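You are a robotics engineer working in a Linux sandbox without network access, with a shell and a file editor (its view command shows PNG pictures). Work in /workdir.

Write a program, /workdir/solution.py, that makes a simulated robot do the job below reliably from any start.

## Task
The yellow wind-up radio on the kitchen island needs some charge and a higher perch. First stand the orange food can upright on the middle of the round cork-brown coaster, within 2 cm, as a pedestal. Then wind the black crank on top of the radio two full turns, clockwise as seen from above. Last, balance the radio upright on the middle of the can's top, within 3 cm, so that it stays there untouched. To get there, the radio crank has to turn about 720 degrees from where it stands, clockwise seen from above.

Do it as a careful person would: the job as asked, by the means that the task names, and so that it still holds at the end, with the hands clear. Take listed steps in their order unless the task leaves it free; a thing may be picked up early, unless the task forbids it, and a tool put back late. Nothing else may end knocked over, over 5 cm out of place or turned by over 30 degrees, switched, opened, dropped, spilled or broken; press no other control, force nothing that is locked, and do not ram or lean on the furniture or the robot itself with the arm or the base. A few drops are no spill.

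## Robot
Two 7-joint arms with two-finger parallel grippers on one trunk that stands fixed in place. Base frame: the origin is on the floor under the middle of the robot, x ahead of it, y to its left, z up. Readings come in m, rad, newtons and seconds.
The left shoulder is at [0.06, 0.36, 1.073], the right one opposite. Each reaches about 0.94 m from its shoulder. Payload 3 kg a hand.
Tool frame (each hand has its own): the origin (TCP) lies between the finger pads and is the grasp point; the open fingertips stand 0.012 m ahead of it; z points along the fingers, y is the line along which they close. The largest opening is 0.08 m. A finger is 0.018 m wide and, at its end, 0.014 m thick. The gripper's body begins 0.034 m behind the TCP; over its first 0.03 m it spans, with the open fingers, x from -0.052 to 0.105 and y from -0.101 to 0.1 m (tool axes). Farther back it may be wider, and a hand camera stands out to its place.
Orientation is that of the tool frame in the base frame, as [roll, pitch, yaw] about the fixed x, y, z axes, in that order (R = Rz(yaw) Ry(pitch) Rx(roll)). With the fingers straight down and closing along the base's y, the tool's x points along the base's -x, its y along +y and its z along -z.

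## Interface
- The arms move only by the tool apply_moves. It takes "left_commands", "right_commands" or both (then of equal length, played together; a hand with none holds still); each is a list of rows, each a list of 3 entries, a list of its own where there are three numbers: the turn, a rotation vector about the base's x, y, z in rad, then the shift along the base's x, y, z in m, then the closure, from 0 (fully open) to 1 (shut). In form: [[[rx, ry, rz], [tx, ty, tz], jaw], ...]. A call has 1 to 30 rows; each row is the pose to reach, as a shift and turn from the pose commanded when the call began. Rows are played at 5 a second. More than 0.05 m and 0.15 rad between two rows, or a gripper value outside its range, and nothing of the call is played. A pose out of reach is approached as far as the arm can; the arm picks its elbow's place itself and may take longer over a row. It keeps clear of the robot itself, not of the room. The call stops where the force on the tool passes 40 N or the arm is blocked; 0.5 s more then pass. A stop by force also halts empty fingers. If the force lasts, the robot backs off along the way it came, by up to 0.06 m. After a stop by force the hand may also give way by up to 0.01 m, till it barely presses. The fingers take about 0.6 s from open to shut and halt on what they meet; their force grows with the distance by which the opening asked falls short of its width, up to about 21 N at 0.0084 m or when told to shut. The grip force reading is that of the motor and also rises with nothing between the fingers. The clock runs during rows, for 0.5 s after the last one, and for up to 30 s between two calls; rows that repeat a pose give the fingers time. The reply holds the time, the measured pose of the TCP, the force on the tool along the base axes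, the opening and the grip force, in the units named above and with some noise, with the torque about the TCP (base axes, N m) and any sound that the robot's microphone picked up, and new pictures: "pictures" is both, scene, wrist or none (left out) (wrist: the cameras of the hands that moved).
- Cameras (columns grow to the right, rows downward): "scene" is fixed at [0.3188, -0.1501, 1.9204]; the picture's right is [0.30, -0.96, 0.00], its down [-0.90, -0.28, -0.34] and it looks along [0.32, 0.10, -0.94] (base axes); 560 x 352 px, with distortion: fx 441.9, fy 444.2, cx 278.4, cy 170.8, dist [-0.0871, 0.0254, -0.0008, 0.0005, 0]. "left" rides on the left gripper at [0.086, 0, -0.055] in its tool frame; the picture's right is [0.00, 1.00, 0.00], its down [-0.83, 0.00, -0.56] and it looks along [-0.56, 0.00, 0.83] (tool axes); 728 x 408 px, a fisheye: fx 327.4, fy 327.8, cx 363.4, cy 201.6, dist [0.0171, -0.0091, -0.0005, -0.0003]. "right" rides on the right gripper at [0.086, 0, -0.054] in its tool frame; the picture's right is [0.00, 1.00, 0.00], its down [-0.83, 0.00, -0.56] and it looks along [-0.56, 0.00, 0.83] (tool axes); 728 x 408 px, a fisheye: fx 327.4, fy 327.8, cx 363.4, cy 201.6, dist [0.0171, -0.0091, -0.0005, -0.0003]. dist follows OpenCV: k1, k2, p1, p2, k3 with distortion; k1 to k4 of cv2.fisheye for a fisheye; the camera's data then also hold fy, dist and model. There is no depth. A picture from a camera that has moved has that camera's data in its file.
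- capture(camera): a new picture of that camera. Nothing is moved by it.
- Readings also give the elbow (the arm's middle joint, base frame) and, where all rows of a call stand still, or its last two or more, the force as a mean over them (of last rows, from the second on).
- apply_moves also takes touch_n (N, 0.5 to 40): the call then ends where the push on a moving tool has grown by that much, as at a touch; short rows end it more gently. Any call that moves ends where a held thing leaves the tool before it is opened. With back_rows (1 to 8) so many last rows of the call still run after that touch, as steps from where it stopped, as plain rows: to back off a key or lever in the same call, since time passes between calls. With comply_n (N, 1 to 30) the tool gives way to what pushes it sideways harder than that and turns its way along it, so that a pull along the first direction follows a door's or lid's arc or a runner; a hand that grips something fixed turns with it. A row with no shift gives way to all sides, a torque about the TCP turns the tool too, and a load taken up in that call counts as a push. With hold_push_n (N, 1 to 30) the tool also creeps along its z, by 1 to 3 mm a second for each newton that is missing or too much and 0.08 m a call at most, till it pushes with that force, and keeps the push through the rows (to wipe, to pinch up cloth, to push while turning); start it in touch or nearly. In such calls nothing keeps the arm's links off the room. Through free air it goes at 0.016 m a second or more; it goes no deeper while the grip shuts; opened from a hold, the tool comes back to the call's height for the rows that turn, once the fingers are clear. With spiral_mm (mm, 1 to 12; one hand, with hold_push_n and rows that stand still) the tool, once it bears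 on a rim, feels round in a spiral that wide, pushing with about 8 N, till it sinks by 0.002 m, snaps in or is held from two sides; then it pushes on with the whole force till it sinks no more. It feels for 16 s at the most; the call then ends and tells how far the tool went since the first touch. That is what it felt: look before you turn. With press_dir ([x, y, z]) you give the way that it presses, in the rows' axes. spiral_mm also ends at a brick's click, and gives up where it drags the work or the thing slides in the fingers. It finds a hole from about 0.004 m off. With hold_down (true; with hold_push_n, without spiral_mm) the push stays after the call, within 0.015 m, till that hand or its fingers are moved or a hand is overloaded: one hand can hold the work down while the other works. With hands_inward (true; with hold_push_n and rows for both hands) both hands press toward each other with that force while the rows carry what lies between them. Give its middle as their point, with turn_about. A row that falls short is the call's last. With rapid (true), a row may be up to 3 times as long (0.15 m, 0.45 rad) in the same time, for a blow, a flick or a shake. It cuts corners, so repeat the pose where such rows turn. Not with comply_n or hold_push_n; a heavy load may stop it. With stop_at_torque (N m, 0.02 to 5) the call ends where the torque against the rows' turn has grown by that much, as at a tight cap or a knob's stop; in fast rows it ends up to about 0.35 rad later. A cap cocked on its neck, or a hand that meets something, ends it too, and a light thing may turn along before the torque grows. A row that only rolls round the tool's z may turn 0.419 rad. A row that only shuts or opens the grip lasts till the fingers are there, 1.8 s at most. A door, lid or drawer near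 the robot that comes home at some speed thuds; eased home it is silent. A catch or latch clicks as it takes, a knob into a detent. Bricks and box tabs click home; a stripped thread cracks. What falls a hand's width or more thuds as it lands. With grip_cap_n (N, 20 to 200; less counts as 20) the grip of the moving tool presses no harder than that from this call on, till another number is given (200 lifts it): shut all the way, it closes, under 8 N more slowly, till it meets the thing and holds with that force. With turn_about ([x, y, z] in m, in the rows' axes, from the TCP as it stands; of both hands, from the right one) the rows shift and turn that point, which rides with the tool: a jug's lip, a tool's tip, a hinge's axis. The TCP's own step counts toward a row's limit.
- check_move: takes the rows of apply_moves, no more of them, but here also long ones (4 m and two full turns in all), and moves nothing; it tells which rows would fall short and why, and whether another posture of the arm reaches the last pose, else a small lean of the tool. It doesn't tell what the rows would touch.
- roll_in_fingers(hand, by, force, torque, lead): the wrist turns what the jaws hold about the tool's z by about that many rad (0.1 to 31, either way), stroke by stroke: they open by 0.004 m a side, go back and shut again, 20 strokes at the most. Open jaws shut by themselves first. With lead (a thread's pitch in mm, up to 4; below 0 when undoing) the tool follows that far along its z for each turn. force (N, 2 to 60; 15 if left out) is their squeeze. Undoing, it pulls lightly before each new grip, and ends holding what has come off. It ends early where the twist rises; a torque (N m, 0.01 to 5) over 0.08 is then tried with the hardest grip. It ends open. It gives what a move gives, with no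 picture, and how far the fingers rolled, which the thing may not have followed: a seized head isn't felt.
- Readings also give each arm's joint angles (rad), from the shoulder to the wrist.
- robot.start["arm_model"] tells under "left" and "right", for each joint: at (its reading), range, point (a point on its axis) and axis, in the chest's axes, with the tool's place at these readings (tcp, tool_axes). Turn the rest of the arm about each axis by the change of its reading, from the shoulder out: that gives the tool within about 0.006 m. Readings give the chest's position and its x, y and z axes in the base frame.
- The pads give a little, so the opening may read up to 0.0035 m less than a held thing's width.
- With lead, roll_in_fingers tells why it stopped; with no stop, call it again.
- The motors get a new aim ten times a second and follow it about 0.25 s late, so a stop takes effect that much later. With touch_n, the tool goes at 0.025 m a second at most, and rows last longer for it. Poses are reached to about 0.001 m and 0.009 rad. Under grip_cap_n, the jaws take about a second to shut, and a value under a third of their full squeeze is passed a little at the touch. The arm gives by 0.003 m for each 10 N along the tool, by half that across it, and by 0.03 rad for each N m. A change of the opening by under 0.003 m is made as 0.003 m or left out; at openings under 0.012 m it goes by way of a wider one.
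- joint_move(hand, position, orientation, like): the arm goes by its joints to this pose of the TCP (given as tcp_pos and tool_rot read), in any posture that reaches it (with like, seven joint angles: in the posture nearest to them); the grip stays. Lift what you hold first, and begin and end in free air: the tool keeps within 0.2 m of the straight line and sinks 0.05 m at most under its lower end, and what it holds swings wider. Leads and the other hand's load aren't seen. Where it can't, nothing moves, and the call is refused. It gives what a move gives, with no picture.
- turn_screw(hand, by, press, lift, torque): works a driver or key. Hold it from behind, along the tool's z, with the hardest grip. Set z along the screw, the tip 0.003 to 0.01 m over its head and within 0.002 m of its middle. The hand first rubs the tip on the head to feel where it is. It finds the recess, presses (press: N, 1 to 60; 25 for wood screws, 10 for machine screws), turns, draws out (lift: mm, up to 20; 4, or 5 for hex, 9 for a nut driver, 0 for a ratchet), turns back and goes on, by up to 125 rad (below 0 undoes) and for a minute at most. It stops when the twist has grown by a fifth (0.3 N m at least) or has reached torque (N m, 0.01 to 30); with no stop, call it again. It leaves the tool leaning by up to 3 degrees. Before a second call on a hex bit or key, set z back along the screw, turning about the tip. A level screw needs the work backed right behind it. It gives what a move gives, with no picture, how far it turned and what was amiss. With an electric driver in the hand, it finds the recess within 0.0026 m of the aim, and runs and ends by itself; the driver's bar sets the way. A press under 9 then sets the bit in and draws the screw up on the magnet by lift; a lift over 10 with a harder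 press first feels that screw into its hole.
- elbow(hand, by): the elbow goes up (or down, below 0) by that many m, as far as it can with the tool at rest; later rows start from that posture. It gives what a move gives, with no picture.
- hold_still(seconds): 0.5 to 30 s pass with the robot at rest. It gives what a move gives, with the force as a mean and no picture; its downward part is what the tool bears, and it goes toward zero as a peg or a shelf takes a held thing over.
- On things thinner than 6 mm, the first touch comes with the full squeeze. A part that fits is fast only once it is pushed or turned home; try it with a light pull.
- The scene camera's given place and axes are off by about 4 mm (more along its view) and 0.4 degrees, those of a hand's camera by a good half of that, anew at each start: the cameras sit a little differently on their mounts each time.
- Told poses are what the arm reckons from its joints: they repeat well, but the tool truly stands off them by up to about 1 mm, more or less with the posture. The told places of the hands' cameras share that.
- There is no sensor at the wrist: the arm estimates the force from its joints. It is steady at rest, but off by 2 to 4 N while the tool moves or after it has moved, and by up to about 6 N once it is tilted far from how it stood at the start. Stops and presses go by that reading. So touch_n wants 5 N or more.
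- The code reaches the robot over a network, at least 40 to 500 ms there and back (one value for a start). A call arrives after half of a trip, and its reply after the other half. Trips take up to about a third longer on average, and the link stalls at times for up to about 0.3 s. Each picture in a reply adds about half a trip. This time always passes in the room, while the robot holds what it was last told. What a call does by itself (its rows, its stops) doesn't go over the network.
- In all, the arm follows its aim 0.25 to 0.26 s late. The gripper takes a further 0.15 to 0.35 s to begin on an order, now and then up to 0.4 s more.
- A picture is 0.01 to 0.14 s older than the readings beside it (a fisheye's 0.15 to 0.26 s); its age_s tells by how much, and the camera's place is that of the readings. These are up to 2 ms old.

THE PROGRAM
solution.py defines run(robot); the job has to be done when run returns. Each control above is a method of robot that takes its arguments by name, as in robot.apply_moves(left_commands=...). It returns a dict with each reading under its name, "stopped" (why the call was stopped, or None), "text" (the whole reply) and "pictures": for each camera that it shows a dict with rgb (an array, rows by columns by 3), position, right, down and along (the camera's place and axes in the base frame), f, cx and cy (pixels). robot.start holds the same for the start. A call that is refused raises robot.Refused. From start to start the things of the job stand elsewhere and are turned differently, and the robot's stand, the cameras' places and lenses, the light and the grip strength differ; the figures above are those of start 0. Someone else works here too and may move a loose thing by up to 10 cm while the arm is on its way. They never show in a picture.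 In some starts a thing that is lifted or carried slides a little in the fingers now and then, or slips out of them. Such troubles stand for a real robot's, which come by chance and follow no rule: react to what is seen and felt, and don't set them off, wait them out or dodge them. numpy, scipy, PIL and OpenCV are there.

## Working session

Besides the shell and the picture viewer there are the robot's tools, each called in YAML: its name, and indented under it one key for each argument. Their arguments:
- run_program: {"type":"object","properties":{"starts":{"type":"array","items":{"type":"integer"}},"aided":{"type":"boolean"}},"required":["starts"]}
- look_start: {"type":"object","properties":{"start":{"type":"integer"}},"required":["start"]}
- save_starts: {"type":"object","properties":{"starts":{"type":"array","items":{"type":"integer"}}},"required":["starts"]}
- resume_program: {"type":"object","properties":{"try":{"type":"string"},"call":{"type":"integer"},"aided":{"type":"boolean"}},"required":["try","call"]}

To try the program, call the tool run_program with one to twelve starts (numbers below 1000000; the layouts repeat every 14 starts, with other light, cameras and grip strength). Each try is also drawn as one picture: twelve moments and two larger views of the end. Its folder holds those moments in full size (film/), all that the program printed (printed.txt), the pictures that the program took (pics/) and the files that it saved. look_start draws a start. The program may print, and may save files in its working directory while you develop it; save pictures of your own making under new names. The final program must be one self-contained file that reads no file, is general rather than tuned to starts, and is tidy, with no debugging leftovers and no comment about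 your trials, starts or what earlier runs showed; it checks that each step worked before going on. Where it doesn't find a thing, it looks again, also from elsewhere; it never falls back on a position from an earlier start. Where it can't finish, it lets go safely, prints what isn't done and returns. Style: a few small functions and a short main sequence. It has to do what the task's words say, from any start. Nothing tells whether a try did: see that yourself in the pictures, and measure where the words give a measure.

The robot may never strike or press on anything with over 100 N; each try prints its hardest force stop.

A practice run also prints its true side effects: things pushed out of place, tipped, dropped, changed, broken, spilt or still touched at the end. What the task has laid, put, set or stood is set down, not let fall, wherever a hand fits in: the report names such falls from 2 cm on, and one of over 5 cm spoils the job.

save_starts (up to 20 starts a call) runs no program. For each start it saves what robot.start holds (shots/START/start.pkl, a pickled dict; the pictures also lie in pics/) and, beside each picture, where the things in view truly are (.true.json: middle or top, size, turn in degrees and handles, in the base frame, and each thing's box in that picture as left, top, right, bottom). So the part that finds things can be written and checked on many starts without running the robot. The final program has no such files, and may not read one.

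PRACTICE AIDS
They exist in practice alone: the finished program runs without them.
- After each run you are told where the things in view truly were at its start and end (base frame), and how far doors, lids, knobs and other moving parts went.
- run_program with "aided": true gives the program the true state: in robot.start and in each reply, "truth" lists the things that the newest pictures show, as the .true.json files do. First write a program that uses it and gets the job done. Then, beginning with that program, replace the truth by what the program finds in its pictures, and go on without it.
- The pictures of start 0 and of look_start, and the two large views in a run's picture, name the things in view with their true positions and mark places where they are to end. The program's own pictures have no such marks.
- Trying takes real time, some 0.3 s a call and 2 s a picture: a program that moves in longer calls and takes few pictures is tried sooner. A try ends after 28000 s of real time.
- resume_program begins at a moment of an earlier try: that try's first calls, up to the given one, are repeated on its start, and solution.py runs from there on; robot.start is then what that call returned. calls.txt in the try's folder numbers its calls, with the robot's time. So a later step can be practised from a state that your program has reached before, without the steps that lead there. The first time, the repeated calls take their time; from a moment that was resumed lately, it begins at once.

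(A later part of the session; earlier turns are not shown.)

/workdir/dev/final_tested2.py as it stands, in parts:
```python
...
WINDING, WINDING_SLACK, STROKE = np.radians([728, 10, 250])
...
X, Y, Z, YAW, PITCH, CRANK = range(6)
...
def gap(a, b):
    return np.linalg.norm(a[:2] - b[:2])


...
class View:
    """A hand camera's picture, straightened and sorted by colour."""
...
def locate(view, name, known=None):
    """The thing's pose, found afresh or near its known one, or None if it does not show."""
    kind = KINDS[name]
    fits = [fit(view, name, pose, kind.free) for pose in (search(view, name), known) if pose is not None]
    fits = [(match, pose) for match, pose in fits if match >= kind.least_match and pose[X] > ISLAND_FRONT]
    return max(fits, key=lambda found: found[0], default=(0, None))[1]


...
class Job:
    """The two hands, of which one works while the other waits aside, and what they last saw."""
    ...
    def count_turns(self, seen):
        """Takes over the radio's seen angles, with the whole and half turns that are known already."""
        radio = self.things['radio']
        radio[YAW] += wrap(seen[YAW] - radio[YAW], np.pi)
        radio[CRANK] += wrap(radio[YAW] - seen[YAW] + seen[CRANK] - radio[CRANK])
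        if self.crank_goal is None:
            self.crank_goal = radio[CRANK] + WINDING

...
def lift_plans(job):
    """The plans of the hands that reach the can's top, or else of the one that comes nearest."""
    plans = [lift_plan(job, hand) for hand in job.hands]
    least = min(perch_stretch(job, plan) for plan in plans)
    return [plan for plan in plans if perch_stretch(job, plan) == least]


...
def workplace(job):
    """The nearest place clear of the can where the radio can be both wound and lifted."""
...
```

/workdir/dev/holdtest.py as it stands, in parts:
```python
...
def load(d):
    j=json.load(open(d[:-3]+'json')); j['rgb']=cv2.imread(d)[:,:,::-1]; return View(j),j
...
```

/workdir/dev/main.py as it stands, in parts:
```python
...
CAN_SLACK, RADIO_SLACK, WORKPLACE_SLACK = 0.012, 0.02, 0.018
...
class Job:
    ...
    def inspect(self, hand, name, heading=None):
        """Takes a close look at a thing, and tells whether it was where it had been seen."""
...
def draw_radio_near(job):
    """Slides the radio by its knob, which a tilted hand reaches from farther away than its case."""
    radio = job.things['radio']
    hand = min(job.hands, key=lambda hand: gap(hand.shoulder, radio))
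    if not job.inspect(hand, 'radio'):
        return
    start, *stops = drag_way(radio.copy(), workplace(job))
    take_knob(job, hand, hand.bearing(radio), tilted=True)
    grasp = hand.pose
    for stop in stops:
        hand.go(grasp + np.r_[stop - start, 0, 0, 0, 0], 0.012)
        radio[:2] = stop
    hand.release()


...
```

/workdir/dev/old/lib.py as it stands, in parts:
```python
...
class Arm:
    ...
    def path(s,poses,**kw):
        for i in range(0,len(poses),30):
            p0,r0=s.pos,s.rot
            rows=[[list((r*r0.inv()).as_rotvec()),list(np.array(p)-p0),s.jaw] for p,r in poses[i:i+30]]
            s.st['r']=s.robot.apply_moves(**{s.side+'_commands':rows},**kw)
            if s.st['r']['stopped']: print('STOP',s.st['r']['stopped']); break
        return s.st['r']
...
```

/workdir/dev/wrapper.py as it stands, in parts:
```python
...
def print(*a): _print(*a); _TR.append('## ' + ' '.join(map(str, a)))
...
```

run_program:
  starts: [3010,3011,3012,3013,3014,3015,3016]
  aided: false

```text
start 3010: the program ran to its end; ended at 219 s after 102 calls; force stops 0; side effects: none; picture: runs/042_start3010/film.png
truly, at the start (base frame, m): peaches can middle [0.592, -0.059, 0.965], turned 148.0 degrees; coaster middle [0.726, 0.085, 0.913], turned -170.0 degrees; radio crank middle [0.77, -0.227, 1.021], turned to -0.0 degrees (shut 0.0, open 360.0); crank weather radio middle [0.77, -0.193, 0.958], turned -90.0 degrees; radio band dial middle [0.726, -0.235, 0.94], turned to 0.0 degrees (shut 0.0, open 120.0); radio switch middle [0.726, -0.187, 0.943], turned to -0.0 degrees (shut 0.0, open 30.0)
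truly, at the end (base frame, m): peaches can middle [0.726, 0.083, 0.971], turned 163.0 degrees; coaster middle [0.726, 0.085, 0.913], turned -170.0 degrees; radio crank middle [0.725, 0.05, 1.137], turned to 724.4 degrees (shut 0.0, open 360.0); crank weather radio middle [0.727, 0.084, 1.074], turned -90.0 degrees
truly, parts that move: radio crank turns from 0 (shut) to 360 (open) degrees: -0 at the start, -0.4 to 724.4 on the way, 724.4 at the end; radio band dial turns from 0 (shut) to 120 (open) degrees: 0 at the start, 0 to 0 on the way, 0 at the end; radio switch turns from 0 (shut) to 30 (open) degrees: -0 at the start, -0 to -0 on the way, -0 at the end; island right drawer slides from 0 (shut) to 390 (open) mm: 0 at the start, 0 to 0 on the way, 0 at the end; island middle top drawer slides from 0 (shut) to 390 (open) mm: 0 at the start, 0 to 0 on the way, 0 at the end
Done: the wound radio stands on the can on the coaster

start 3011: the program ran to its end; ended at 215 s after 99 calls; force stops 0; side effects: none; picture: runs/042_start3011/film.png
truly, at the start (base frame, m): peaches can middle [0.722, 0.134, 0.965], turned 32.0 degrees; coaster middle [0.567, 0.069, 0.913], turned 54.0 degrees; radio crank middle [0.771, -0.216, 1.021], turned to -0.0 degrees (shut 0.0, open 360.0); crank weather radio middle [0.771, -0.182, 0.958], turned -90.0 degrees; radio band dial middle [0.727, -0.224, 0.94], turned to 0.0 degrees (shut 0.0, open 120.0); radio switch middle [0.727, -0.176, 0.943], turned to -0.0 degrees (shut 0.0, open 30.0)
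truly, at the end (base frame, m): peaches can middle [0.568, 0.07, 0.971], turned 22.0 degrees; coaster middle [0.567, 0.069, 0.913], turned 54.0 degrees; radio crank middle [0.568, 0.04, 1.137], turned to 723.6 degrees (shut 0.0, open 360.0); crank weather radio middle [0.57, 0.074, 1.074], turned -90.0 degrees; radio switch middle [0.527, 0.08, 1.058], turned to -0.0 degrees (shut 0.0, open 30.0)
truly, parts that move: radio crank turns from 0 (shut) to 360 (open) degrees: -0 at the start, -0.5 to 724.1 on the way, 723.6 at the end; radio band dial turns from 0 (shut) to 120 (open) degrees: 0 at the start, 0 to 0 on the way, 0 at the end; radio switch turns from 0 (shut) to 30 (open) degrees: -0 at the start, -0 to -0 on the way, -0 at the end; island right drawer slides from 0 (shut) to 390 (open) mm: 0 at the start, 0 to 0 on the way, 0 at the end; island middle top drawer slides from 0 (shut) to 390 (open) mm: 0 at the start, 0 to 0 on the way, 0 at the end
Done: the wound radio stands on the can on the coaster

start 3012: the program ran to its end; ended at 229 s after 97 calls; force stops 0; side effects: none; picture: runs/042_start3012/film.png
truly, at the start (base frame, m): peaches can middle [0.615, -0.154, 0.965], turned -7.0 degrees; coaster middle [0.608, 0.022, 0.913], turned 152.0 degrees; radio crank middle [0.764, -0.267, 1.021], turned to -0.0 degrees (shut 0.0, open 360.0); crank weather radio middle [0.764, -0.233, 0.958], turned -90.0 degrees; radio band dial middle [0.72, -0.275, 0.94], turned to 0.0 degrees (shut 0.0, open 120.0)
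truly, at the end (base frame, m): peaches can middle [0.61, 0.023, 0.971], turned 7.0 degrees; coaster middle [0.608, 0.022, 0.913], turned 152.0 degrees; radio crank middle [0.608, -0.008, 1.137], turned to 724.4 degrees (shut 0.0, open 360.0); crank weather radio middle [0.61, 0.026, 1.074], turned -90.0 degrees
truly, parts that move: radio crank turns from 0 (shut) to 360 (open) degrees: -0 at the start, -0.3 to 724.4 on the way, 724.4 at the end; radio band dial turns from 0 (shut) to 120 (open) degrees: 0 at the start, 0 to 0 on the way, 0 at the end; radio switch turns from 0 (shut) to 30 (open) degrees: -0 at the start, -0 to -0 on the way, -0 at the end; island right drawer slides from 0 (shut) to 390 (open) mm: 0 at the start, 0 to 0 on the way, 0 at the end; island middle top drawer slides from 0 (shut) to 390 (open) mm: 0 at the start, 0 to 0 on the way, 0 at the end; coin bank lid turns from 0 (shut) to 90 (open) degrees: -0 at the start, -0 to -0 on the way, -0 at the end
Done: the wound radio stands on the can on the coaster

start 3013: the program ran to its end; ended at 235 s after 101 calls; force stops 0; side effects: none; picture: runs/042_start3013/film.png
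truly, at the start (base frame, m): peaches can middle [0.655, -0.134, 0.965], turned 54.0 degrees; coaster middle [0.758, 0.254, 0.913], turned 156.0 degrees; radio crank middle [0.767, -0.255, 1.021], turned to -0.0 degrees (shut 0.0, open 360.0); crank weather radio middle [0.767, -0.221, 0.958], turned -90.0 degrees; radio band dial middle [0.723, -0.263, 0.94], turned to 0.0 degrees (shut 0.0, open 120.0); radio switch middle [0.723, -0.215, 0.943], turned to -0.0 degrees (shut 0.0, open 30.0)
truly, at the end (base frame, m): peaches can middle [0.758, 0.254, 0.971], turned 86.0 degrees; coaster middle [0.758, 0.254, 0.913], turned 156.0 degrees; radio crank middle [0.755, 0.223, 1.137], turned to 726.3 degrees (shut 0.0, open 360.0); crank weather radio middle [0.759, 0.257, 1.074], turned -90.0 degrees; radio switch middle [0.715, 0.263, 1.059], turned to -0.0 degrees (shut 0.0, open 30.0); radio band dial middle [0.714, 0.215, 1.056], turned to 0.0 degrees (shut 0.0, open 120.0)
truly, parts that move: radio crank turns from 0 (shut) to 360 (open) degrees: -0 at the start, -0.4 to 726.3 on the way, 726.3 at the end; radio band dial turns from 0 (shut) to 120 (open) degrees: 0 at the start, 0 to 0 on the way, 0 at the end; radio switch turns from 0 (shut) to 30 (open) degrees: -0 at the start, -0 to -0 on the way, -0 at the end; island right drawer slides from 0 (shut) to 390 (open) mm: 0 at the start, 0 to 0 on the way, 0 at the end; island middle top drawer slides from 0 (shut) to 390 (open) mm: 0 at the start, 0 to 0 on the way, 0 at the end; kitchen scale tare button slides from 0 (shut) to 2 (open) mm: -0 at the start, -0 to -0 on the way, -0 at the end
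Done: the wound radio stands on the can on the coaster

start 3014: the program ran to its end; ended at 220 s after 103 calls; force stops 0; side effects: none; picture: runs/042_start3014/film.png
truly, at the start (base frame, m): peaches can middle [0.686, 0.024, 0.965], turned 92.0 degrees; coaster middle [0.753, 0.252, 0.913], turned 73.0 degrees; radio crank middle [0.805, -0.158, 1.021], turned to -0.0 degrees (shut 0.0, open 360.0); crank weather radio middle [0.805, -0.124, 0.958], turned -90.0 degrees; radio band dial middle [0.761, -0.166, 0.94], turned to 0.0 degrees (shut 0.0, open 120.0); radio switch middle [0.761, -0.118, 0.943], turned to -0.0 degrees (shut 0.0, open 30.0)
truly, at the end (base frame, m): peaches can middle [0.756, 0.251, 0.971], turned 112.0 degrees; coaster middle [0.753, 0.252, 0.913], turned 73.0 degrees; radio crank middle [0.755, 0.218, 1.137], turned to 722.3 degrees (shut 0.0, open 360.0); crank weather radio middle [0.756, 0.252, 1.074], turned -90.0 degrees; radio switch middle [0.713, 0.258, 1.058], turned to -0.0 degrees (shut 0.0, open 30.0); radio band dial middle [0.712, 0.21, 1.056], turned to 0.0 degrees (shut 0.0, open 120.0)
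truly, parts that move: radio crank turns from 0 (shut) to 360 (open) degrees: -0 at the start, -0.5 to 722.3 on the way, 722.3 at the end; radio band dial turns from 0 (shut) to 120 (open) degrees: 0 at the start, 0 to 0 on the way, 0 at the end; radio switch turns from 0 (shut) to 30 (open) degrees: -0 at the start, -0 to -0 on the way, -0 at the end; island right drawer slides from 0 (shut) to 390 (open) mm: 0 at the start, 0 to 0 on the way, 0 at the end; island middle top drawer slides from 0 (shut) to 390 (open) mm: 0 at the start, 0 to 0 on the way, 0 at the end; kitchen scale tare button slides from 0 (shut) to 2 (open) mm: -0 at the start, -0 to -0 on the way, -0 at the end; coin bank lid turns from 0 (shut) to 90 (open) degrees: -0 at the start, -0 to -0 on the way, -0 at the end
Done: the wound radio stands on the can on the coaster

start 3015: the program ran to its end; ended at 223 s after 101 calls; force stops 0; side effects: none; picture: runs/042_start3015/film.png
truly, at the start (base frame, m): peaches can middle [0.697, 0.159, 0.965], turned -89.0 degrees; coaster middle [0.575, 0.196, 0.913], turned 65.0 degrees; radio crank middle [0.887, -0.156, 1.021], turned to -0.0 degrees (shut 0.0, open 360.0); crank weather radio middle [0.887, -0.122, 0.958], turned -90.0 degrees; white paper bag middle [0.94, 0.34, 0.999]; cereal bowl middle [0.88, 0.15, 0.941], turned 180.0 degrees
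truly, at the end (base frame, m): peaches can middle [0.575, 0.196, 0.971], turned -89.0 degrees; coaster middle [0.575, 0.196, 0.913], turned 65.0 degrees; radio crank middle [0.575, 0.164, 1.137], turned to 722.3 degrees (shut 0.0, open 360.0); crank weather radio middle [0.577, 0.198, 1.074], turned -90.0 degrees; radio switch middle [0.533, 0.204, 1.058], turned to -0.0 degrees (shut 0.0, open 30.0); radio band dial middle [0.532, 0.156, 1.056], turned to 0.0 degrees (shut 0.0, open 120.0)
truly, parts that move: radio crank turns from 0 (shut) to 360 (open) degrees: -0 at the start, -0.8 to 722.3 on the way, 722.3 at the end; radio switch turns from 0 (shut) to 30 (open) degrees: -0 at the start, -0 to -0 on the way, -0 at the end; island right drawer slides from 0 (shut) to 390 (open) mm: 0 at the start, 0 to 0 on the way, 0 at the end; radio band dial turns from 0 (shut) to 120 (open) degrees: 0 at the start, 0 to 0 on the way, 0 at the end; island middle top drawer slides from 0 (shut) to 390 (open) mm: 0 at the start, 0 to 0 on the way, 0 at the end; coin bank lid turns from 0 (shut) to 90 (open) degrees: -0 at the start, -0 to -0 on the way, -0 at the end
Done: the wound radio stands on the can on the coaster

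start 3016: the program ran to its end; ended at 224 s after 102 calls; force stops 0; side effects: none; picture: runs/042_start3016/film.png
truly, at the start (base frame, m): peaches can middle [0.605, 0.049, 0.965], turned -21.0 degrees; coaster middle [0.579, 0.275, 0.913], turned -1.0 degrees; radio crank middle [0.868, -0.121, 1.021], turned to -0.0 degrees (shut 0.0, open 360.0); crank weather radio middle [0.868, -0.087, 0.958], turned -90.0 degrees; radio band dial middle [0.824, -0.129, 0.94], turned to 0.0 degrees (shut 0.0, open 120.0); cereal bowl middle [0.88, 0.15, 0.941], turned 180.0 degrees
truly, at the end (base frame, m): peaches can middle [0.579, 0.274, 0.971], turned 0.0 degrees; coaster middle [0.579, 0.275, 0.913], turned -1.0 degrees; radio crank middle [0.578, 0.242, 1.137], turned to 723.3 degrees (shut 0.0, open 360.0); crank weather radio middle [0.58, 0.275, 1.074], turned -90.0 degrees; radio switch middle [0.536, 0.281, 1.058], turned to -0.0 degrees (shut 0.0, open 30.0); radio band dial middle [0.535, 0.233, 1.056], turned to 0.0 degrees (shut 0.0, open 120.0)
truly, parts that move: radio crank turns from 0 (shut) to 360 (open) degrees: -0 at the start, -0.8 to 723.3 on the way, 723.3 at the end; radio band dial turns from 0 (shut) to 120 (open) degrees: 0 at the start, 0 to 0 on the way, 0 at the end; radio switch turns from 0 (shut) to 30 (open) degrees: -0 at the start, -0 to -0 on the way, -0 at the end; island right drawer slides from 0 (shut) to 390 (open) mm: 0 at the start, 0 to 0 on the way, 0 at the end; island middle top drawer slides from 0 (shut) to 390 (open) mm: 0 at the start, 0 to 0 on the way, 0 at the end; kitchen scale tare button slides from 0 (shut) to 2 (open) mm: -0 at the start, -0 to -0 on the way, -0 at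 the end
Done: the wound radio stands on the can on the coaster
```

run_program:
  starts: [3017,3018,3019,3020,3021,3022,3023]
  aided: false

```text
start 3017: the program ran to its end; ended at 277 s after 112 calls; force stops 0; side effects: none; picture: runs/043_start3017/film.png
truly, at the start (base frame, m): peaches can middle [0.581, -0.049, 0.965], turned 133.0 degrees; coaster middle [0.616, 0.173, 0.913], turned 142.0 degrees; radio crank middle [0.755, -0.152, 1.021], turned to -0.0 degrees (shut 0.0, open 360.0); crank weather radio middle [0.755, -0.118, 0.958], turned -90.0 degrees; white paper bag middle [0.94, 0.24, 0.999]; radio band dial middle [0.711, -0.16, 0.94], turned to 0.0 degrees (shut 0.0, open 120.0); cereal bowl middle [0.88, 0.05, 0.941], turned 180.0 degrees; radio switch middle [0.711, -0.112, 0.943], turned to -0.0 degrees (shut 0.0, open 30.0)
truly, at the end (base frame, m): peaches can middle [0.618, 0.172, 0.971], turned 152.0 degrees; coaster middle [0.616, 0.173, 0.913], turned 142.0 degrees; radio crank middle [0.616, 0.138, 1.137], turned to 724.9 degrees (shut 0.0, open 360.0); crank weather radio middle [0.619, 0.172, 1.074], turned -89.0 degrees; radio switch middle [0.575, 0.177, 1.059], turned to -0.0 degrees (shut 0.0, open 30.0); radio band dial middle [0.575, 0.129, 1.056], turned to 0.0 degrees (shut 0.0, open 120.0)
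truly, parts that move: radio crank turns from 0 (shut) to 360 (open) degrees: -0 at the start, -0 to 726.1 on the way, 724.9 at the end; radio band dial turns from 0 (shut) to 120 (open) degrees: 0 at the start, 0 to 0 on the way, 0 at the end; radio switch turns from 0 (shut) to 30 (open) degrees: -0 at the start, -0 to -0 on the way, -0 at the end; island right drawer slides from 0 (shut) to 390 (open) mm: 0 at the start, 0 to 0 on the way, 0 at the end; island middle top drawer slides from 0 (shut) to 390 (open) mm: 0 at the start, 0 to 0 on the way, 0 at the end; kitchen scale tare button slides from 0 (shut) to 2 (open) mm: -0 at the start, -0 to -0 on the way, -0 at the end
Done: the wound radio stands on the can on the coaster

start 3018: the program ran to its end; ended at 249 s after 113 calls; force stops 0; side effects: none; picture: runs/043_start3018/film.png
truly, at the start (base frame, m): peaches can middle [0.617, 0.14, 0.965], turned 117.0 degrees; coaster middle [0.708, 0.346, 0.913], turned 16.0 degrees; radio crank middle [0.804, -0.163, 1.021], turned to -0.0 degrees (shut 0.0, open 360.0); crank weather radio middle [0.804, -0.129, 0.958], turned -90.0 degrees; radio band dial middle [0.76, -0.171, 0.94], turned to 0.0 degrees (shut 0.0, open 120.0); radio switch middle [0.76, -0.123, 0.943], turned to -0.0 degrees (shut 0.0, open 30.0)
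truly, at the end (base frame, m): peaches can middle [0.711, 0.345, 0.971], turned 137.0 degrees; coaster middle [0.708, 0.346, 0.913], turned 16.0 degrees; radio crank middle [0.71, 0.315, 1.137], turned to 724.5 degrees (shut 0.0, open 360.0); crank weather radio middle [0.712, 0.349, 1.074], turned -90.0 degrees; radio switch middle [0.669, 0.355, 1.058], turned to -0.0 degrees (shut 0.0, open 30.0); radio band dial middle [0.668, 0.307, 1.056], turned to 0.0 degrees (shut 0.0, open 120.0)
truly, parts that move: radio crank turns from 0 (shut) to 360 (open) degrees: -0 at the start, -0.7 to 724.7 on the way, 724.5 at the end; radio band dial turns from 0 (shut) to 120 (open) degrees: 0 at the start, 0 to 0 on the way, 0 at the end; radio switch turns from 0 (shut) to 30 (open) degrees: -0 at the start, -0 to -0 on the way, -0 at the end; island right drawer slides from 0 (shut) to 390 (open) mm: 0 at the start, 0 to 0 on the way, 0 at the end; island middle top drawer slides from 0 (shut) to 390 (open) mm: 0 at the start, 0 to 0 on the way, 0 at the end; kitchen scale tare button slides from 0 (shut) to 2 (open) mm: -0 at the start, -0 to -0 on the way, -0 at the end
Trying again: the left hand lost its hold
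Done: the wound radio stands on the can on the coaster

start 3019: the program ran to its end; ended at 286 s after 142 calls; force stops 0; side effects: none; picture: runs/043_start3019/film.png
truly, at the start (base frame, m): peaches can middle [0.706, -0.041, 0.965], turned -1.0 degrees; coaster middle [0.61, 0.099, 0.913], turned -81.0 degrees; radio crank middle [0.881, -0.153, 1.021], turned to -0.0 degrees (shut 0.0, open 360.0); crank weather radio middle [0.881, -0.119, 0.958], turned -90.0 degrees; radio band dial middle [0.837, -0.161, 0.94], turned to 0.0 degrees (shut 0.0, open 120.0); radio switch middle [0.837, -0.113, 0.943], turned to -0.0 degrees (shut 0.0, open 30.0)
truly, at the end (base frame, m): peaches can middle [0.613, 0.101, 0.971], turned 60.0 degrees; coaster middle [0.61, 0.101, 0.913], turned -81.0 degrees; radio crank middle [0.61, 0.072, 1.137], turned to 722.8 degrees (shut 0.0, open 360.0); crank weather radio middle [0.612, 0.106, 1.074], turned -90.0 degrees; radio switch middle [0.568, 0.112, 1.058], turned to -0.0 degrees (shut 0.0, open 30.0); radio band dial middle [0.567, 0.064, 1.056], turned to 0.0 degrees (shut 0.0, open 120.0)
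truly, parts that move: radio crank turns from 0 (shut) to 360 (open) degrees: -0 at the start, -0.7 to 722.8 on the way, 722.8 at the end; radio band dial turns from 0 (shut) to 120 (open) degrees: 0 at the start, 0 to 0 on the way, 0 at the end; radio switch turns from 0 (shut) to 30 (open) degrees: -0 at the start, -0 to -0 on the way, -0 at the end; island right drawer slides from 0 (shut) to 390 (open) mm: 0 at the start, 0 to 0 on the way, 0 at the end
Trying again: the can slid in the fingers
Trying again: the can slid in the fingers
Trying again: the can slid in the fingers
Done: the wound radio stands on the can on the coaster

start 3020: the program ran to its end; ended at 255 s after 104 calls; force stops 0; side effects: none; picture: runs/043_start3020/film.png
truly, at the start (base frame, m): peaches can middle [0.693, -0.05, 0.965], turned 41.0 degrees; coaster middle [0.656, 0.225, 0.913], turned 94.0 degrees; radio crank middle [0.797, -0.091, 1.021], turned to -0.0 degrees (shut 0.0, open 360.0); crank weather radio middle [0.797, -0.057, 0.958], turned -90.0 degrees; radio band dial middle [0.753, -0.099, 0.94], turned to 0.0 degrees (shut 0.0, open 120.0); radio switch middle [0.753, -0.051, 0.943], turned to -0.0 degrees (shut 0.0, open 30.0)
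truly, at the end (base frame, m): peaches can middle [0.658, 0.225, 0.971], turned 62.0 degrees; coaster middle [0.656, 0.225, 0.913], turned 94.0 degrees; radio crank middle [0.656, 0.193, 1.137], turned to 723.7 degrees (shut 0.0, open 360.0); crank weather radio middle [0.658, 0.227, 1.074], turned -89.0 degrees; radio switch middle [0.614, 0.232, 1.058], turned to -0.0 degrees (shut 0.0, open 30.0); radio band dial middle [0.614, 0.184, 1.056], turned to 0.0 degrees (shut 0.0, open 120.0)
truly, parts that move: radio crank turns from 0 (shut) to 360 (open) degrees: -0 at the start, -0.9 to 723.7 on the way, 723.7 at the end; radio band dial turns from 0 (shut) to 120 (open) degrees: 0 at the start, 0 to 0 on the way, 0 at the end; radio switch turns from 0 (shut) to 30 (open) degrees: -0 at the start, -0 to -0 on the way, -0 at the end; island right drawer slides from 0 (shut) to 390 (open) mm: 0 at the start, 0 to 0 on the way, 0 at the end; island middle top drawer slides from 0 (shut) to 390 (open) mm: 0 at the start, 0 to 0 on the way, 0 at the end
Done: the wound radio stands on the can on the coaster

start 3021: the program ran to its end; ended at 234 s after 100 calls; force stops 0; side effects: none; picture: runs/043_start3021/film.png
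truly, at the start (base frame, m): peaches can middle [0.747, -0.044, 0.965], turned -36.0 degrees; coaster middle [0.65, 0.133, 0.913], turned -80.0 degrees; radio crank middle [0.861, -0.183, 1.021], turned to -0.0 degrees (shut 0.0, open 360.0); crank weather radio middle [0.861, -0.149, 0.958], turned -90.0 degrees; radio band dial middle [0.817, -0.191, 0.94], turned to 0.0 degrees (shut 0.0, open 120.0)
truly, at the end (base frame, m): peaches can middle [0.652, 0.133, 0.971], turned -21.0 degrees; coaster middle [0.65, 0.133, 0.913], turned -80.0 degrees; radio crank middle [0.65, 0.101, 1.137], turned to 724.0 degrees (shut 0.0, open 360.0); crank weather radio middle [0.652, 0.134, 1.074], turned -90.0 degrees; radio switch middle [0.609, 0.14, 1.059], turned to -0.0 degrees (shut 0.0, open 30.0); radio band dial middle [0.608, 0.092, 1.056], turned to 0.0 degrees (shut 0.0, open 120.0)
truly, parts that move: radio crank turns from 0 (shut) to 360 (open) degrees: -0 at the start, -0.4 to 724 on the way, 724 at the end; radio band dial turns from 0 (shut) to 120 (open) degrees: 0 at the start, 0 to 0 on the way, 0 at the end; radio switch turns from 0 (shut) to 30 (open) degrees: -0 at the start, -0 to -0 on the way, -0 at the end; island right drawer slides from 0 (shut) to 390 (open) mm: 0 at the start, 0 to 0 on the way, 0 at the end
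Done: the wound radio stands on the can on the coaster

start 3022: the program ran to its end; ended at 288 s after 134 calls; force stops 0; side effects: none; picture: runs/043_start3022/film.png
truly, at the start (base frame, m): peaches can middle [0.711, 0.095, 0.965], turned 123.0 degrees; coaster middle [0.543, 0.112, 0.913], turned -77.0 degrees; radio crank middle [0.855, -0.221, 1.021], turned to -0.0 degrees (shut 0.0, open 360.0); crank weather radio middle [0.855, -0.187, 0.958], turned -90.0 degrees; radio band dial middle [0.811, -0.229, 0.94], turned to 0.0 degrees (shut 0.0, open 120.0); radio switch middle [0.811, -0.181, 0.943], turned to -0.0 degrees (shut 0.0, open 30.0)
truly, at the end (base frame, m): peaches can middle [0.543, 0.113, 0.971], turned 119.0 degrees; coaster middle [0.543, 0.112, 0.913], turned -77.0 degrees; radio crank middle [0.543, 0.083, 1.137], turned to 721.1 degrees (shut 0.0, open 360.0); crank weather radio middle [0.544, 0.117, 1.074], turned -90.0 degrees; radio switch middle [0.5, 0.123, 1.059], turned to -0.0 degrees (shut 0.0, open 30.0); radio band dial middle [0.499, 0.075, 1.056], turned to 0.0 degrees (shut 0.0, open 120.0)
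truly, parts that move: radio crank turns from 0 (shut) to 360 (open) degrees: -0 at the start, -0 to 726.3 on the way, 721.1 at the end; radio band dial turns from 0 (shut) to 120 (open) degrees: 0 at the start, 0 to 0 on the way, 0 at the end; radio switch turns from 0 (shut) to 30 (open) degrees: -0 at the start, -0 to -0 on the way, -0 at the end; island right drawer slides from 0 (shut) to 390 (open) mm: 0 at the start, 0 to 0 on the way, 0 at the end; island middle top drawer slides from 0 (shut) to 390 (open) mm: 0 at the start, 0 to 0 on the way, 0 at the end
Done: the wound radio stands on the can on the coaster

start 3023: the program ran to its end; ended at 213 s after 98 calls; force stops 0; side effects: none; picture: runs/043_start3023/film.png
truly, at the start (base frame, m): peaches can middle [0.618, -0.063, 0.965], turned 18.0 degrees; coaster middle [0.546, 0.105, 0.913], turned -82.0 degrees; radio crank middle [0.886, -0.205, 1.021], turned to -0.0 degrees (shut 0.0, open 360.0); crank weather radio middle [0.886, -0.171, 0.958], turned -90.0 degrees
truly, at the end (base frame, m): peaches can middle [0.547, 0.106, 0.971], turned 34.0 degrees; coaster middle [0.546, 0.105, 0.913], turned -82.0 degrees; radio crank middle [0.545, 0.075, 1.137], turned to 724.2 degrees (shut 0.0, open 360.0); crank weather radio middle [0.547, 0.109, 1.074], turned -90.0 degrees; radio switch middle [0.503, 0.114, 1.059], turned to -0.0 degrees (shut 0.0, open 30.0); radio band dial middle [0.503, 0.066, 1.056], turned to 0.0 degrees (shut 0.0, open 120.0)
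truly, parts that move: radio crank turns from 0 (shut) to 360 (open) degrees: -0 at the start, -0.3 to 724.2 on the way, 724.2 at the end; radio switch turns from 0 (shut) to 30 (open) degrees: -0 at the start, -0 to -0 on the way, -0 at the end; radio band dial turns from 0 (shut) to 120 (open) degrees: 0 at the start, 0 to 0 on the way, 0 at the end; island right drawer slides from 0 (shut) to 390 (open) mm: 0 at the start, 0 to 0 on the way, 0 at the end; coin bank lid turns from 0 (shut) to 90 (open) degrees: -0 at the start, -0 to -0 on the way, -0 at the end
Done: the wound radio stands on the can on the coaster
```

```bash
cd /workdir && python - <<'E'
import cv2,json,numpy as np,glob,os
def pics(s):
    fs=[f for f in sorted(glob.glob(f'runs/043_start{s}/pics/*.png')) if not os.path.basename(f).startswith('000')]
    return [(f,json.load(open(f[:-3]+'json'))['position']) for f in fs]
for s in (3018,3019,3022):
    print(s,' '.join('%s(%.2f,%.2f,%.2f)'%(os.path.basename(f)[:5],*p) for f,p in pics(s)))
ims=[]
for f,p in pics(3019)[2:26]:
    im=cv2.resize(cv2.imread(f),None,fx=.48,fy=.48,interpolation=cv2.INTER_AREA)
    cv2.putText(im,os.path.basename(f)[:5],(5,18),0,.55,(0,255,0),2); ims.append(im)
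cv2.imwrite('dev/v.png',np.vstack([np.hstack(ims[j:j+4]) for j in range(0,24,4)]))
E
```

```text
3018 004_r(0.36,-0.48,1.32) 005_l(0.36,0.47,1.32) 009_l(0.49,0.19,1.18) 013_l(0.54,0.17,1.05) 015_l(0.54,0.17,1.05) 019_l(0.58,0.26,1.07) 021_l(0.59,0.28,1.07) 023_l(0.60,0.30,1.07) 026_l(0.61,0.31,1.07) 028_l(0.62,0.33,1.07) 031_l(0.62,0.35,1.07) 038_l(0.57,0.35,1.18) 042_r(0.69,-0.17,1.16) 046_r(0.72,-0.21,1.08) 057_r(0.79,-0.04,1.17) 061_r(0.77,-0.09,1.09) 072_r(0.79,-0.04,1.17) 076_r(0.82,-0.03,1.09) 088_r(0.79,-0.04,1.17) 091_r(0.74,-0.01,1.09) 102_r(0.79,-0.04,1.17) 107_l(0.58,0.35,1.18) 109_l(0.69,0.05,1.17) 113_l(0.69,0.03,1.02) 120_l(0.58,0.31,1.18) 123_l(0.69,0.05,1.16) 126_l(0.69,0.03,1.02) 129_l(0.69,0.03,1.05) 133_l(0.70,0.28,1.17) 135_r(0.36,-0.48,1.32) 142_l(0.36,0.48,1.32)
3019 004_r(0.36,-0.48,1.32) 007_r(0.58,-0.11,1.18) 011_r(0.63,-0.08,1.05) 013_r(0.63,-0.08,1.05) 018_r(0.54,-0.06,1.07) 027_l(0.48,0.03,1.18) 031_l(0.54,0.02,1.05) 033_l(0.54,0.02,1.05) 037_l(0.54,0.02,1.07) 044_l(0.53,0.09,1.18) 048_l(0.56,0.06,1.05) 050_l(0.56,0.06,1.05) 054_l(0.56,0.06,1.07) 056_l(0.55,0.08,1.07) 064_l(0.62,0.15,1.18) 068_l(0.62,0.10,1.05) 070_l(0.62,0.10,1.05) 074_l(0.62,0.10,1.07) 076_l(0.59,0.12,1.07) 078_l(0.57,0.13,1.07) 081_l(0.55,0.14,1.07) 084_l(0.53,0.14,1.07) 091_l(0.49,0.17,1.18) 095_r(0.73,-0.16,1.13) 099_r(0.79,-0.20,1.05) 109_r(0.81,-0.10,1.17) 113_r(0.79,-0.15,1.09) 123_r(0.81,-0.10,1.17) 127_r(0.84,-0.09,1.09) 137_r(0.82,-0.10,1.17) 140_r(0.77,-0.07,1.09) 150_r(0.82,-0.10,1.17) 152_r(0.50,0.02,1.18) 155_r(0.73,-0.23,1.17) 158_r(0.73,-0.22,1.04) 161_r(0.73,-0.22,1.07) 165_r(0.69,-0.14,1.18) 167_l(0.36,0.48,1.32) 174_r(0.36,-0.48,1.32)
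3022 004_r(0.36,-0.48,1.32) 008_l(0.58,0.15,1.18) 012_l(0.63,0.13,1.05) 014_l(0.63,0.13,1.05) 018_l(0.57,0.14,1.07) 020_l(0.55,0.14,1.07) 022_l(0.53,0.14,1.07) 025_l(0.51,0.15,1.07) 027_l(0.49,0.15,1.07) 029_l(0.47,0.15,1.07) 037_l(0.42,0.18,1.18) 041_r(0.72,-0.22,1.15) 045_r(0.76,-0.26,1.07) 055_r(0.84,-0.18,1.17) 059_r(0.81,-0.23,1.09) 070_r(0.83,-0.18,1.17) 074_r(0.86,-0.16,1.09) 086_r(0.83,-0.17,1.17) 089_r(0.79,-0.13,1.09) 100_r(0.85,-0.16,1.17) 103_r(0.65,-0.20,1.17) 106_r(0.64,-0.25,1.09) 114_r(0.45,0.01,1.18) 117_r(0.70,-0.29,1.17) 119_r(0.84,-0.17,1.17) 123_r(0.81,-0.21,1.09) 129_r(0.84,-0.17,1.17) 132_r(0.64,-0.20,1.17) 135_r(0.63,-0.25,1.09) 143_r(0.44,0.01,1.18) 145_r(0.70,-0.29,1.17) 149_r(0.71,-0.26,1.04) 152_r(0.71,-0.27,1.07) 155_r(0.62,-0.11,1.18) 157_l(0.36,0.48,1.32) 164_r(0.36,-0.48,1.32)
```

View /workdir/dev/v.png

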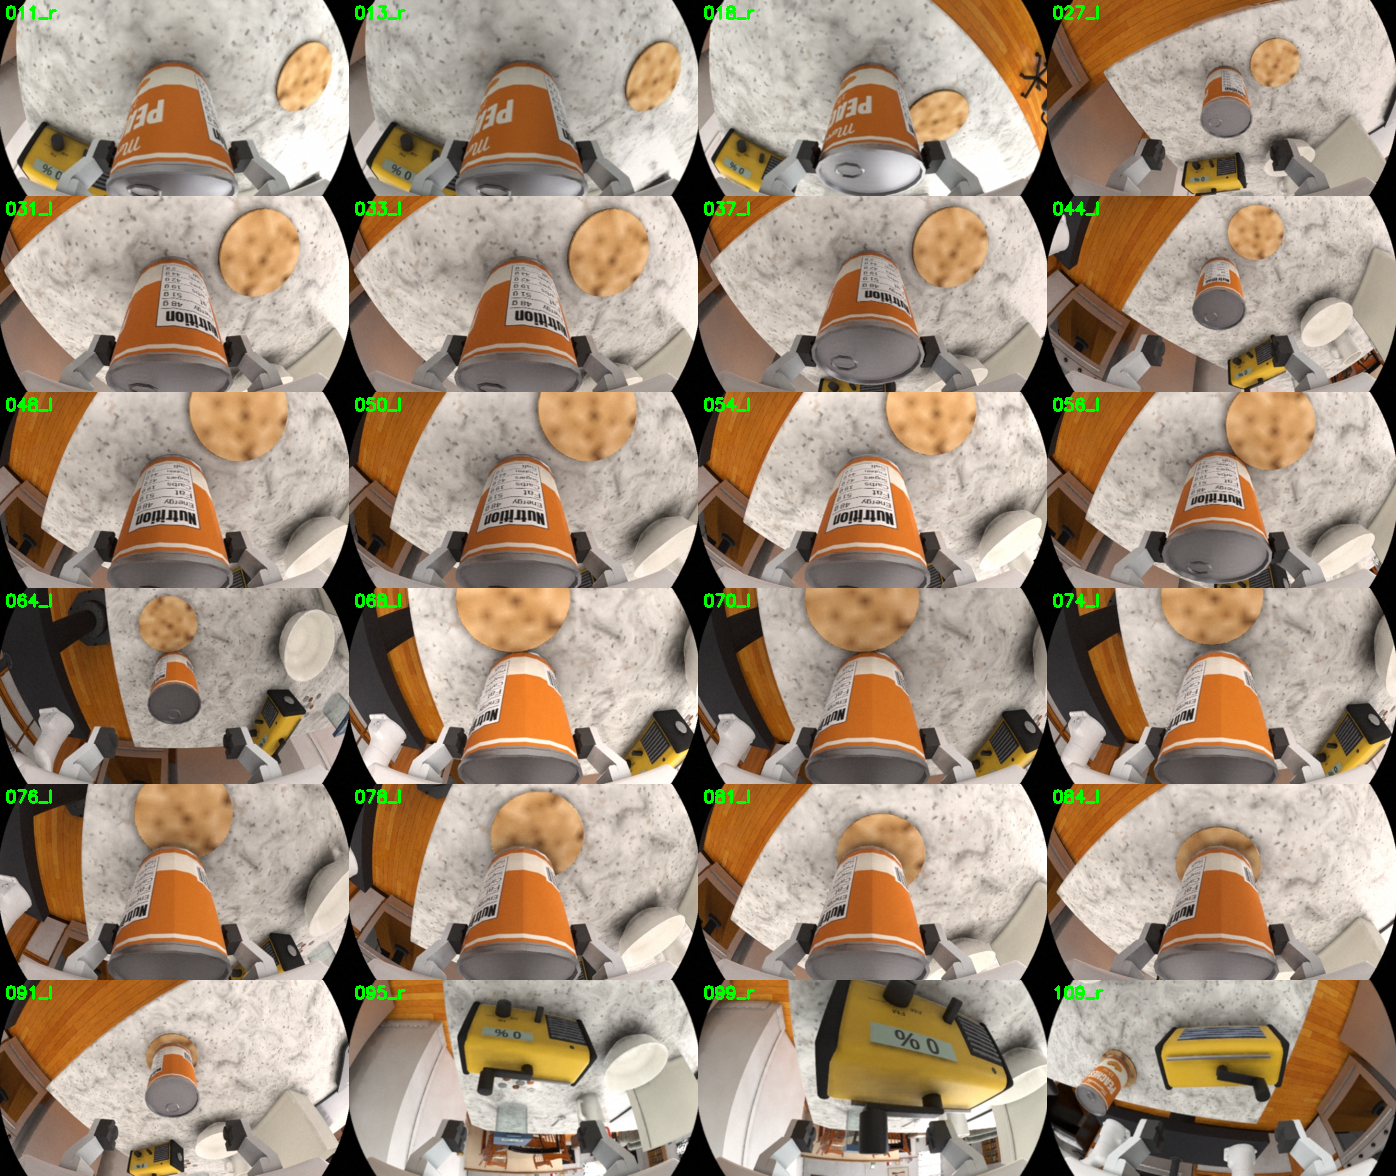

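View /workdir/runs/043_start3022/film.png

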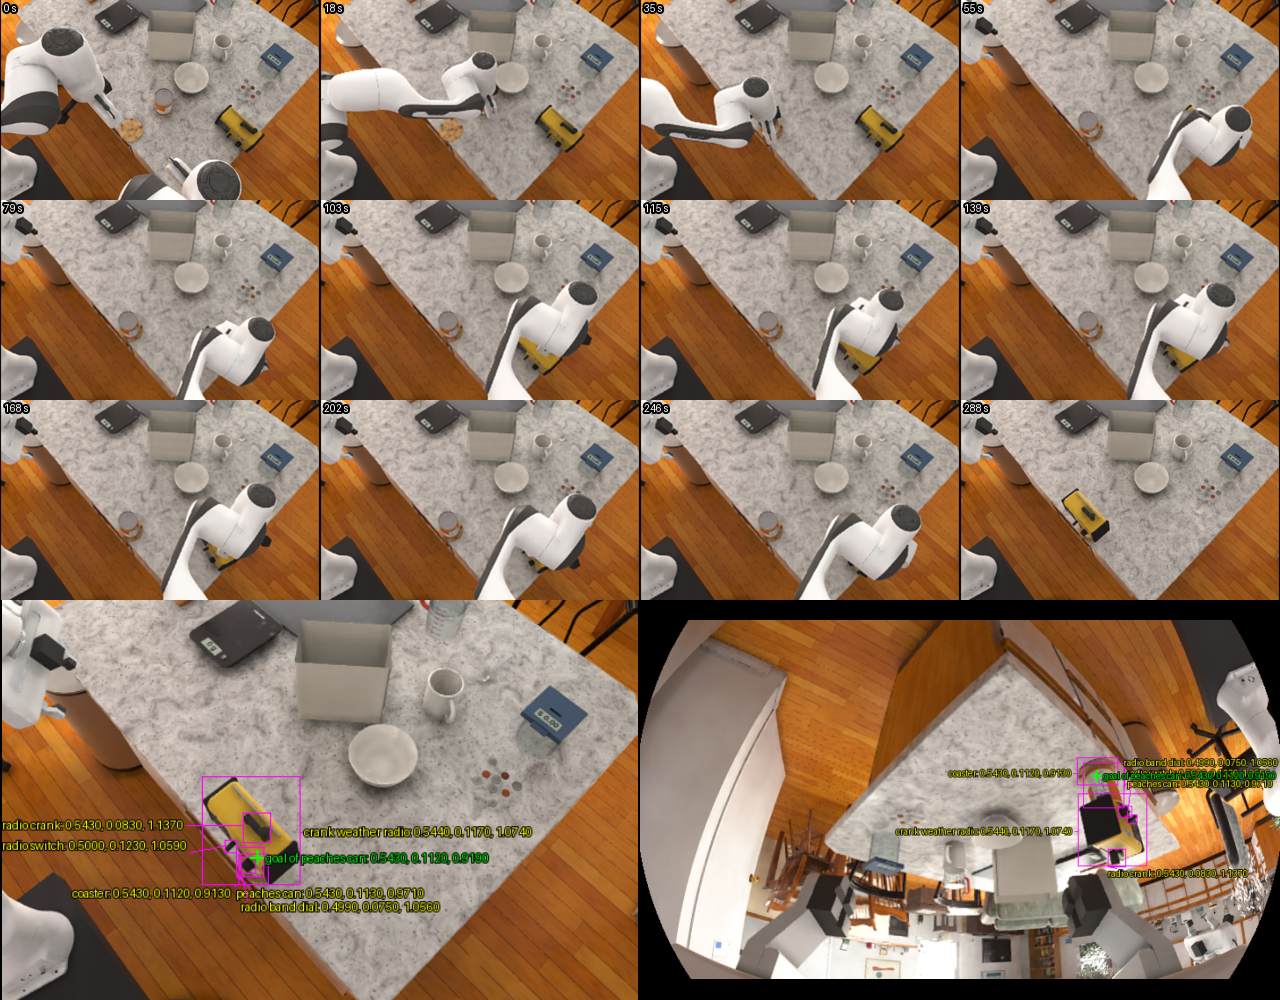

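```bash
cd /workdir && python - <<'E'
import sys,cv2,json,numpy as np,types
sys.path.insert(0,'dev'); from main import *
np.set_printoptions(precision=3,suppress=True)
def load(n):
    d=f'runs/043_start3022/pics/{n}_right'; j=json.load(open(d+'.json')); j['rgb']=cv2.imread(d+'.png')[:,:,::-1]; return View(j)
job=Job(types.SimpleNamespace(start={}))
job.things={'can':np.array([0.543,0.113,0.913,0,0,0]),'coaster':np.array([0.543,0.112,0.91,0,0,0])}
for n in '041 055 070 086 100 103 117 119 129 132 145'.split():
    p=locate(load(n),'radio',job.things.get('radio'))
    job.things.setdefault('radio',p.copy())[:3]=p[:3]
    r=job.things['radio']
    if n in ('070','086','100'): r[CRANK]+=STROKE*0.98
    job.count_turns(p); w=workplace(job)
    print(n,r[:2],'yaw %.1f crank left %.1f'%(np.degrees(r[YAW]),np.degrees(job.crank_goal-r[CRANK])),'workplace',w,'gap %.0f'%(1e3*gap(w,r)),[(q.hand.side,round(q.tilt,2),round(q.heading,2)) for q in lift_plans(job)])
E
```

```text
041 [ 0.854 -0.192] yaw 90.0 crank left 728.0 workplace [ 0.73  -0.192] gap 124 [('right', 0.0, np.float64(1.57)), ('left', 0.21, np.float64(-1.57))]
055 [ 0.729 -0.188] yaw 94.1 crank left 718.1 workplace [ 0.73  -0.188] gap 1 [('right', 0.0, np.float64(1.64)), ('left', 0.21, np.float64(-1.5))]
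070 [ 0.726 -0.186] yaw 88.6 crank left 475.7 workplace [ 0.73  -0.186] gap 4 [('right', 0.0, np.float64(1.55)), ('left', 0.21, np.float64(-1.59))]
086 [ 0.735 -0.177] yaw 81.6 crank left 244.9 workplace [ 0.72  -0.177] gap 15 [('right', 0.0, np.float64(1.42)), ('left', 0.21, np.float64(-1.72))]
100 [ 0.745 -0.173] yaw 74.2 crank left 2.1 workplace [ 0.72  -0.173] gap 25 [('right', 0.0, np.float64(1.29)), ('left', 0.21, np.float64(-1.85))]
103 [ 0.743 -0.179] yaw 74.1 crank left 3.4 workplace [ 0.73  -0.179] gap 13 [('right', 0.0, np.float64(1.29)), ('left', 0.21, np.float64(-1.85))]
117 [ 0.734 -0.184] yaw 74.3 crank left 8.7 workplace [ 0.73  -0.184] gap 4 [('right', 0.0, np.float64(1.3)), ('left', 0.21, np.float64(-1.84))]
119 [ 0.735 -0.178] yaw 74.4 crank left 6.8 workplace [ 0.72  -0.178] gap 15 [('right', 0.0, np.float64(1.3)), ('left', 0.21, np.float64(-1.84))]
129 [ 0.734 -0.175] yaw 74.6 crank left -3.6 workplace [ 0.72  -0.175] gap 14 [('right', 0.0, np.float64(1.3)), ('left', 0.21, np.float64(-1.84))]
132 [ 0.732 -0.181] yaw 74.1 crank left -2.3 workplace [ 0.73  -0.181] gap 2 [('right', 0.0, np.float64(1.29)), ('left', 0.21, np.float64(-1.85))]
145 [ 0.733 -0.183] yaw 73.8 crank left 2.2 workplace [ 0.73  -0.183] gap 3 [('right', 0.0, np.float64(1.29)), ('left', 0.21, np.float64(-1.85))]
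```

```bash
cd /workdir && cp dev/main.py dev/main_v7.py && python - <<'E'
s=open('dev/main.py').read()
a='''    if not job.inspect(hand, 'radio'):
        return
    start, *stops'''
assert s.count(a)==1
s=s.replace(a,'''    if not job.inspect(hand, 'radio') or gap(radio, workplace(job)) < WORKPLACE_SLACK / 2:
        return
    start, *stops''')
open('dev/main.py','w').write(s)
E
cp dev/main.py solution.py && python -c "import solution" && diff dev/main_v7.py solution.py
```

```text
624c624
<     if not job.inspect(hand, 'radio'):
---
>     if not job.inspect(hand, 'radio') or gap(radio, workplace(job)) < WORKPLACE_SLACK / 2:
```

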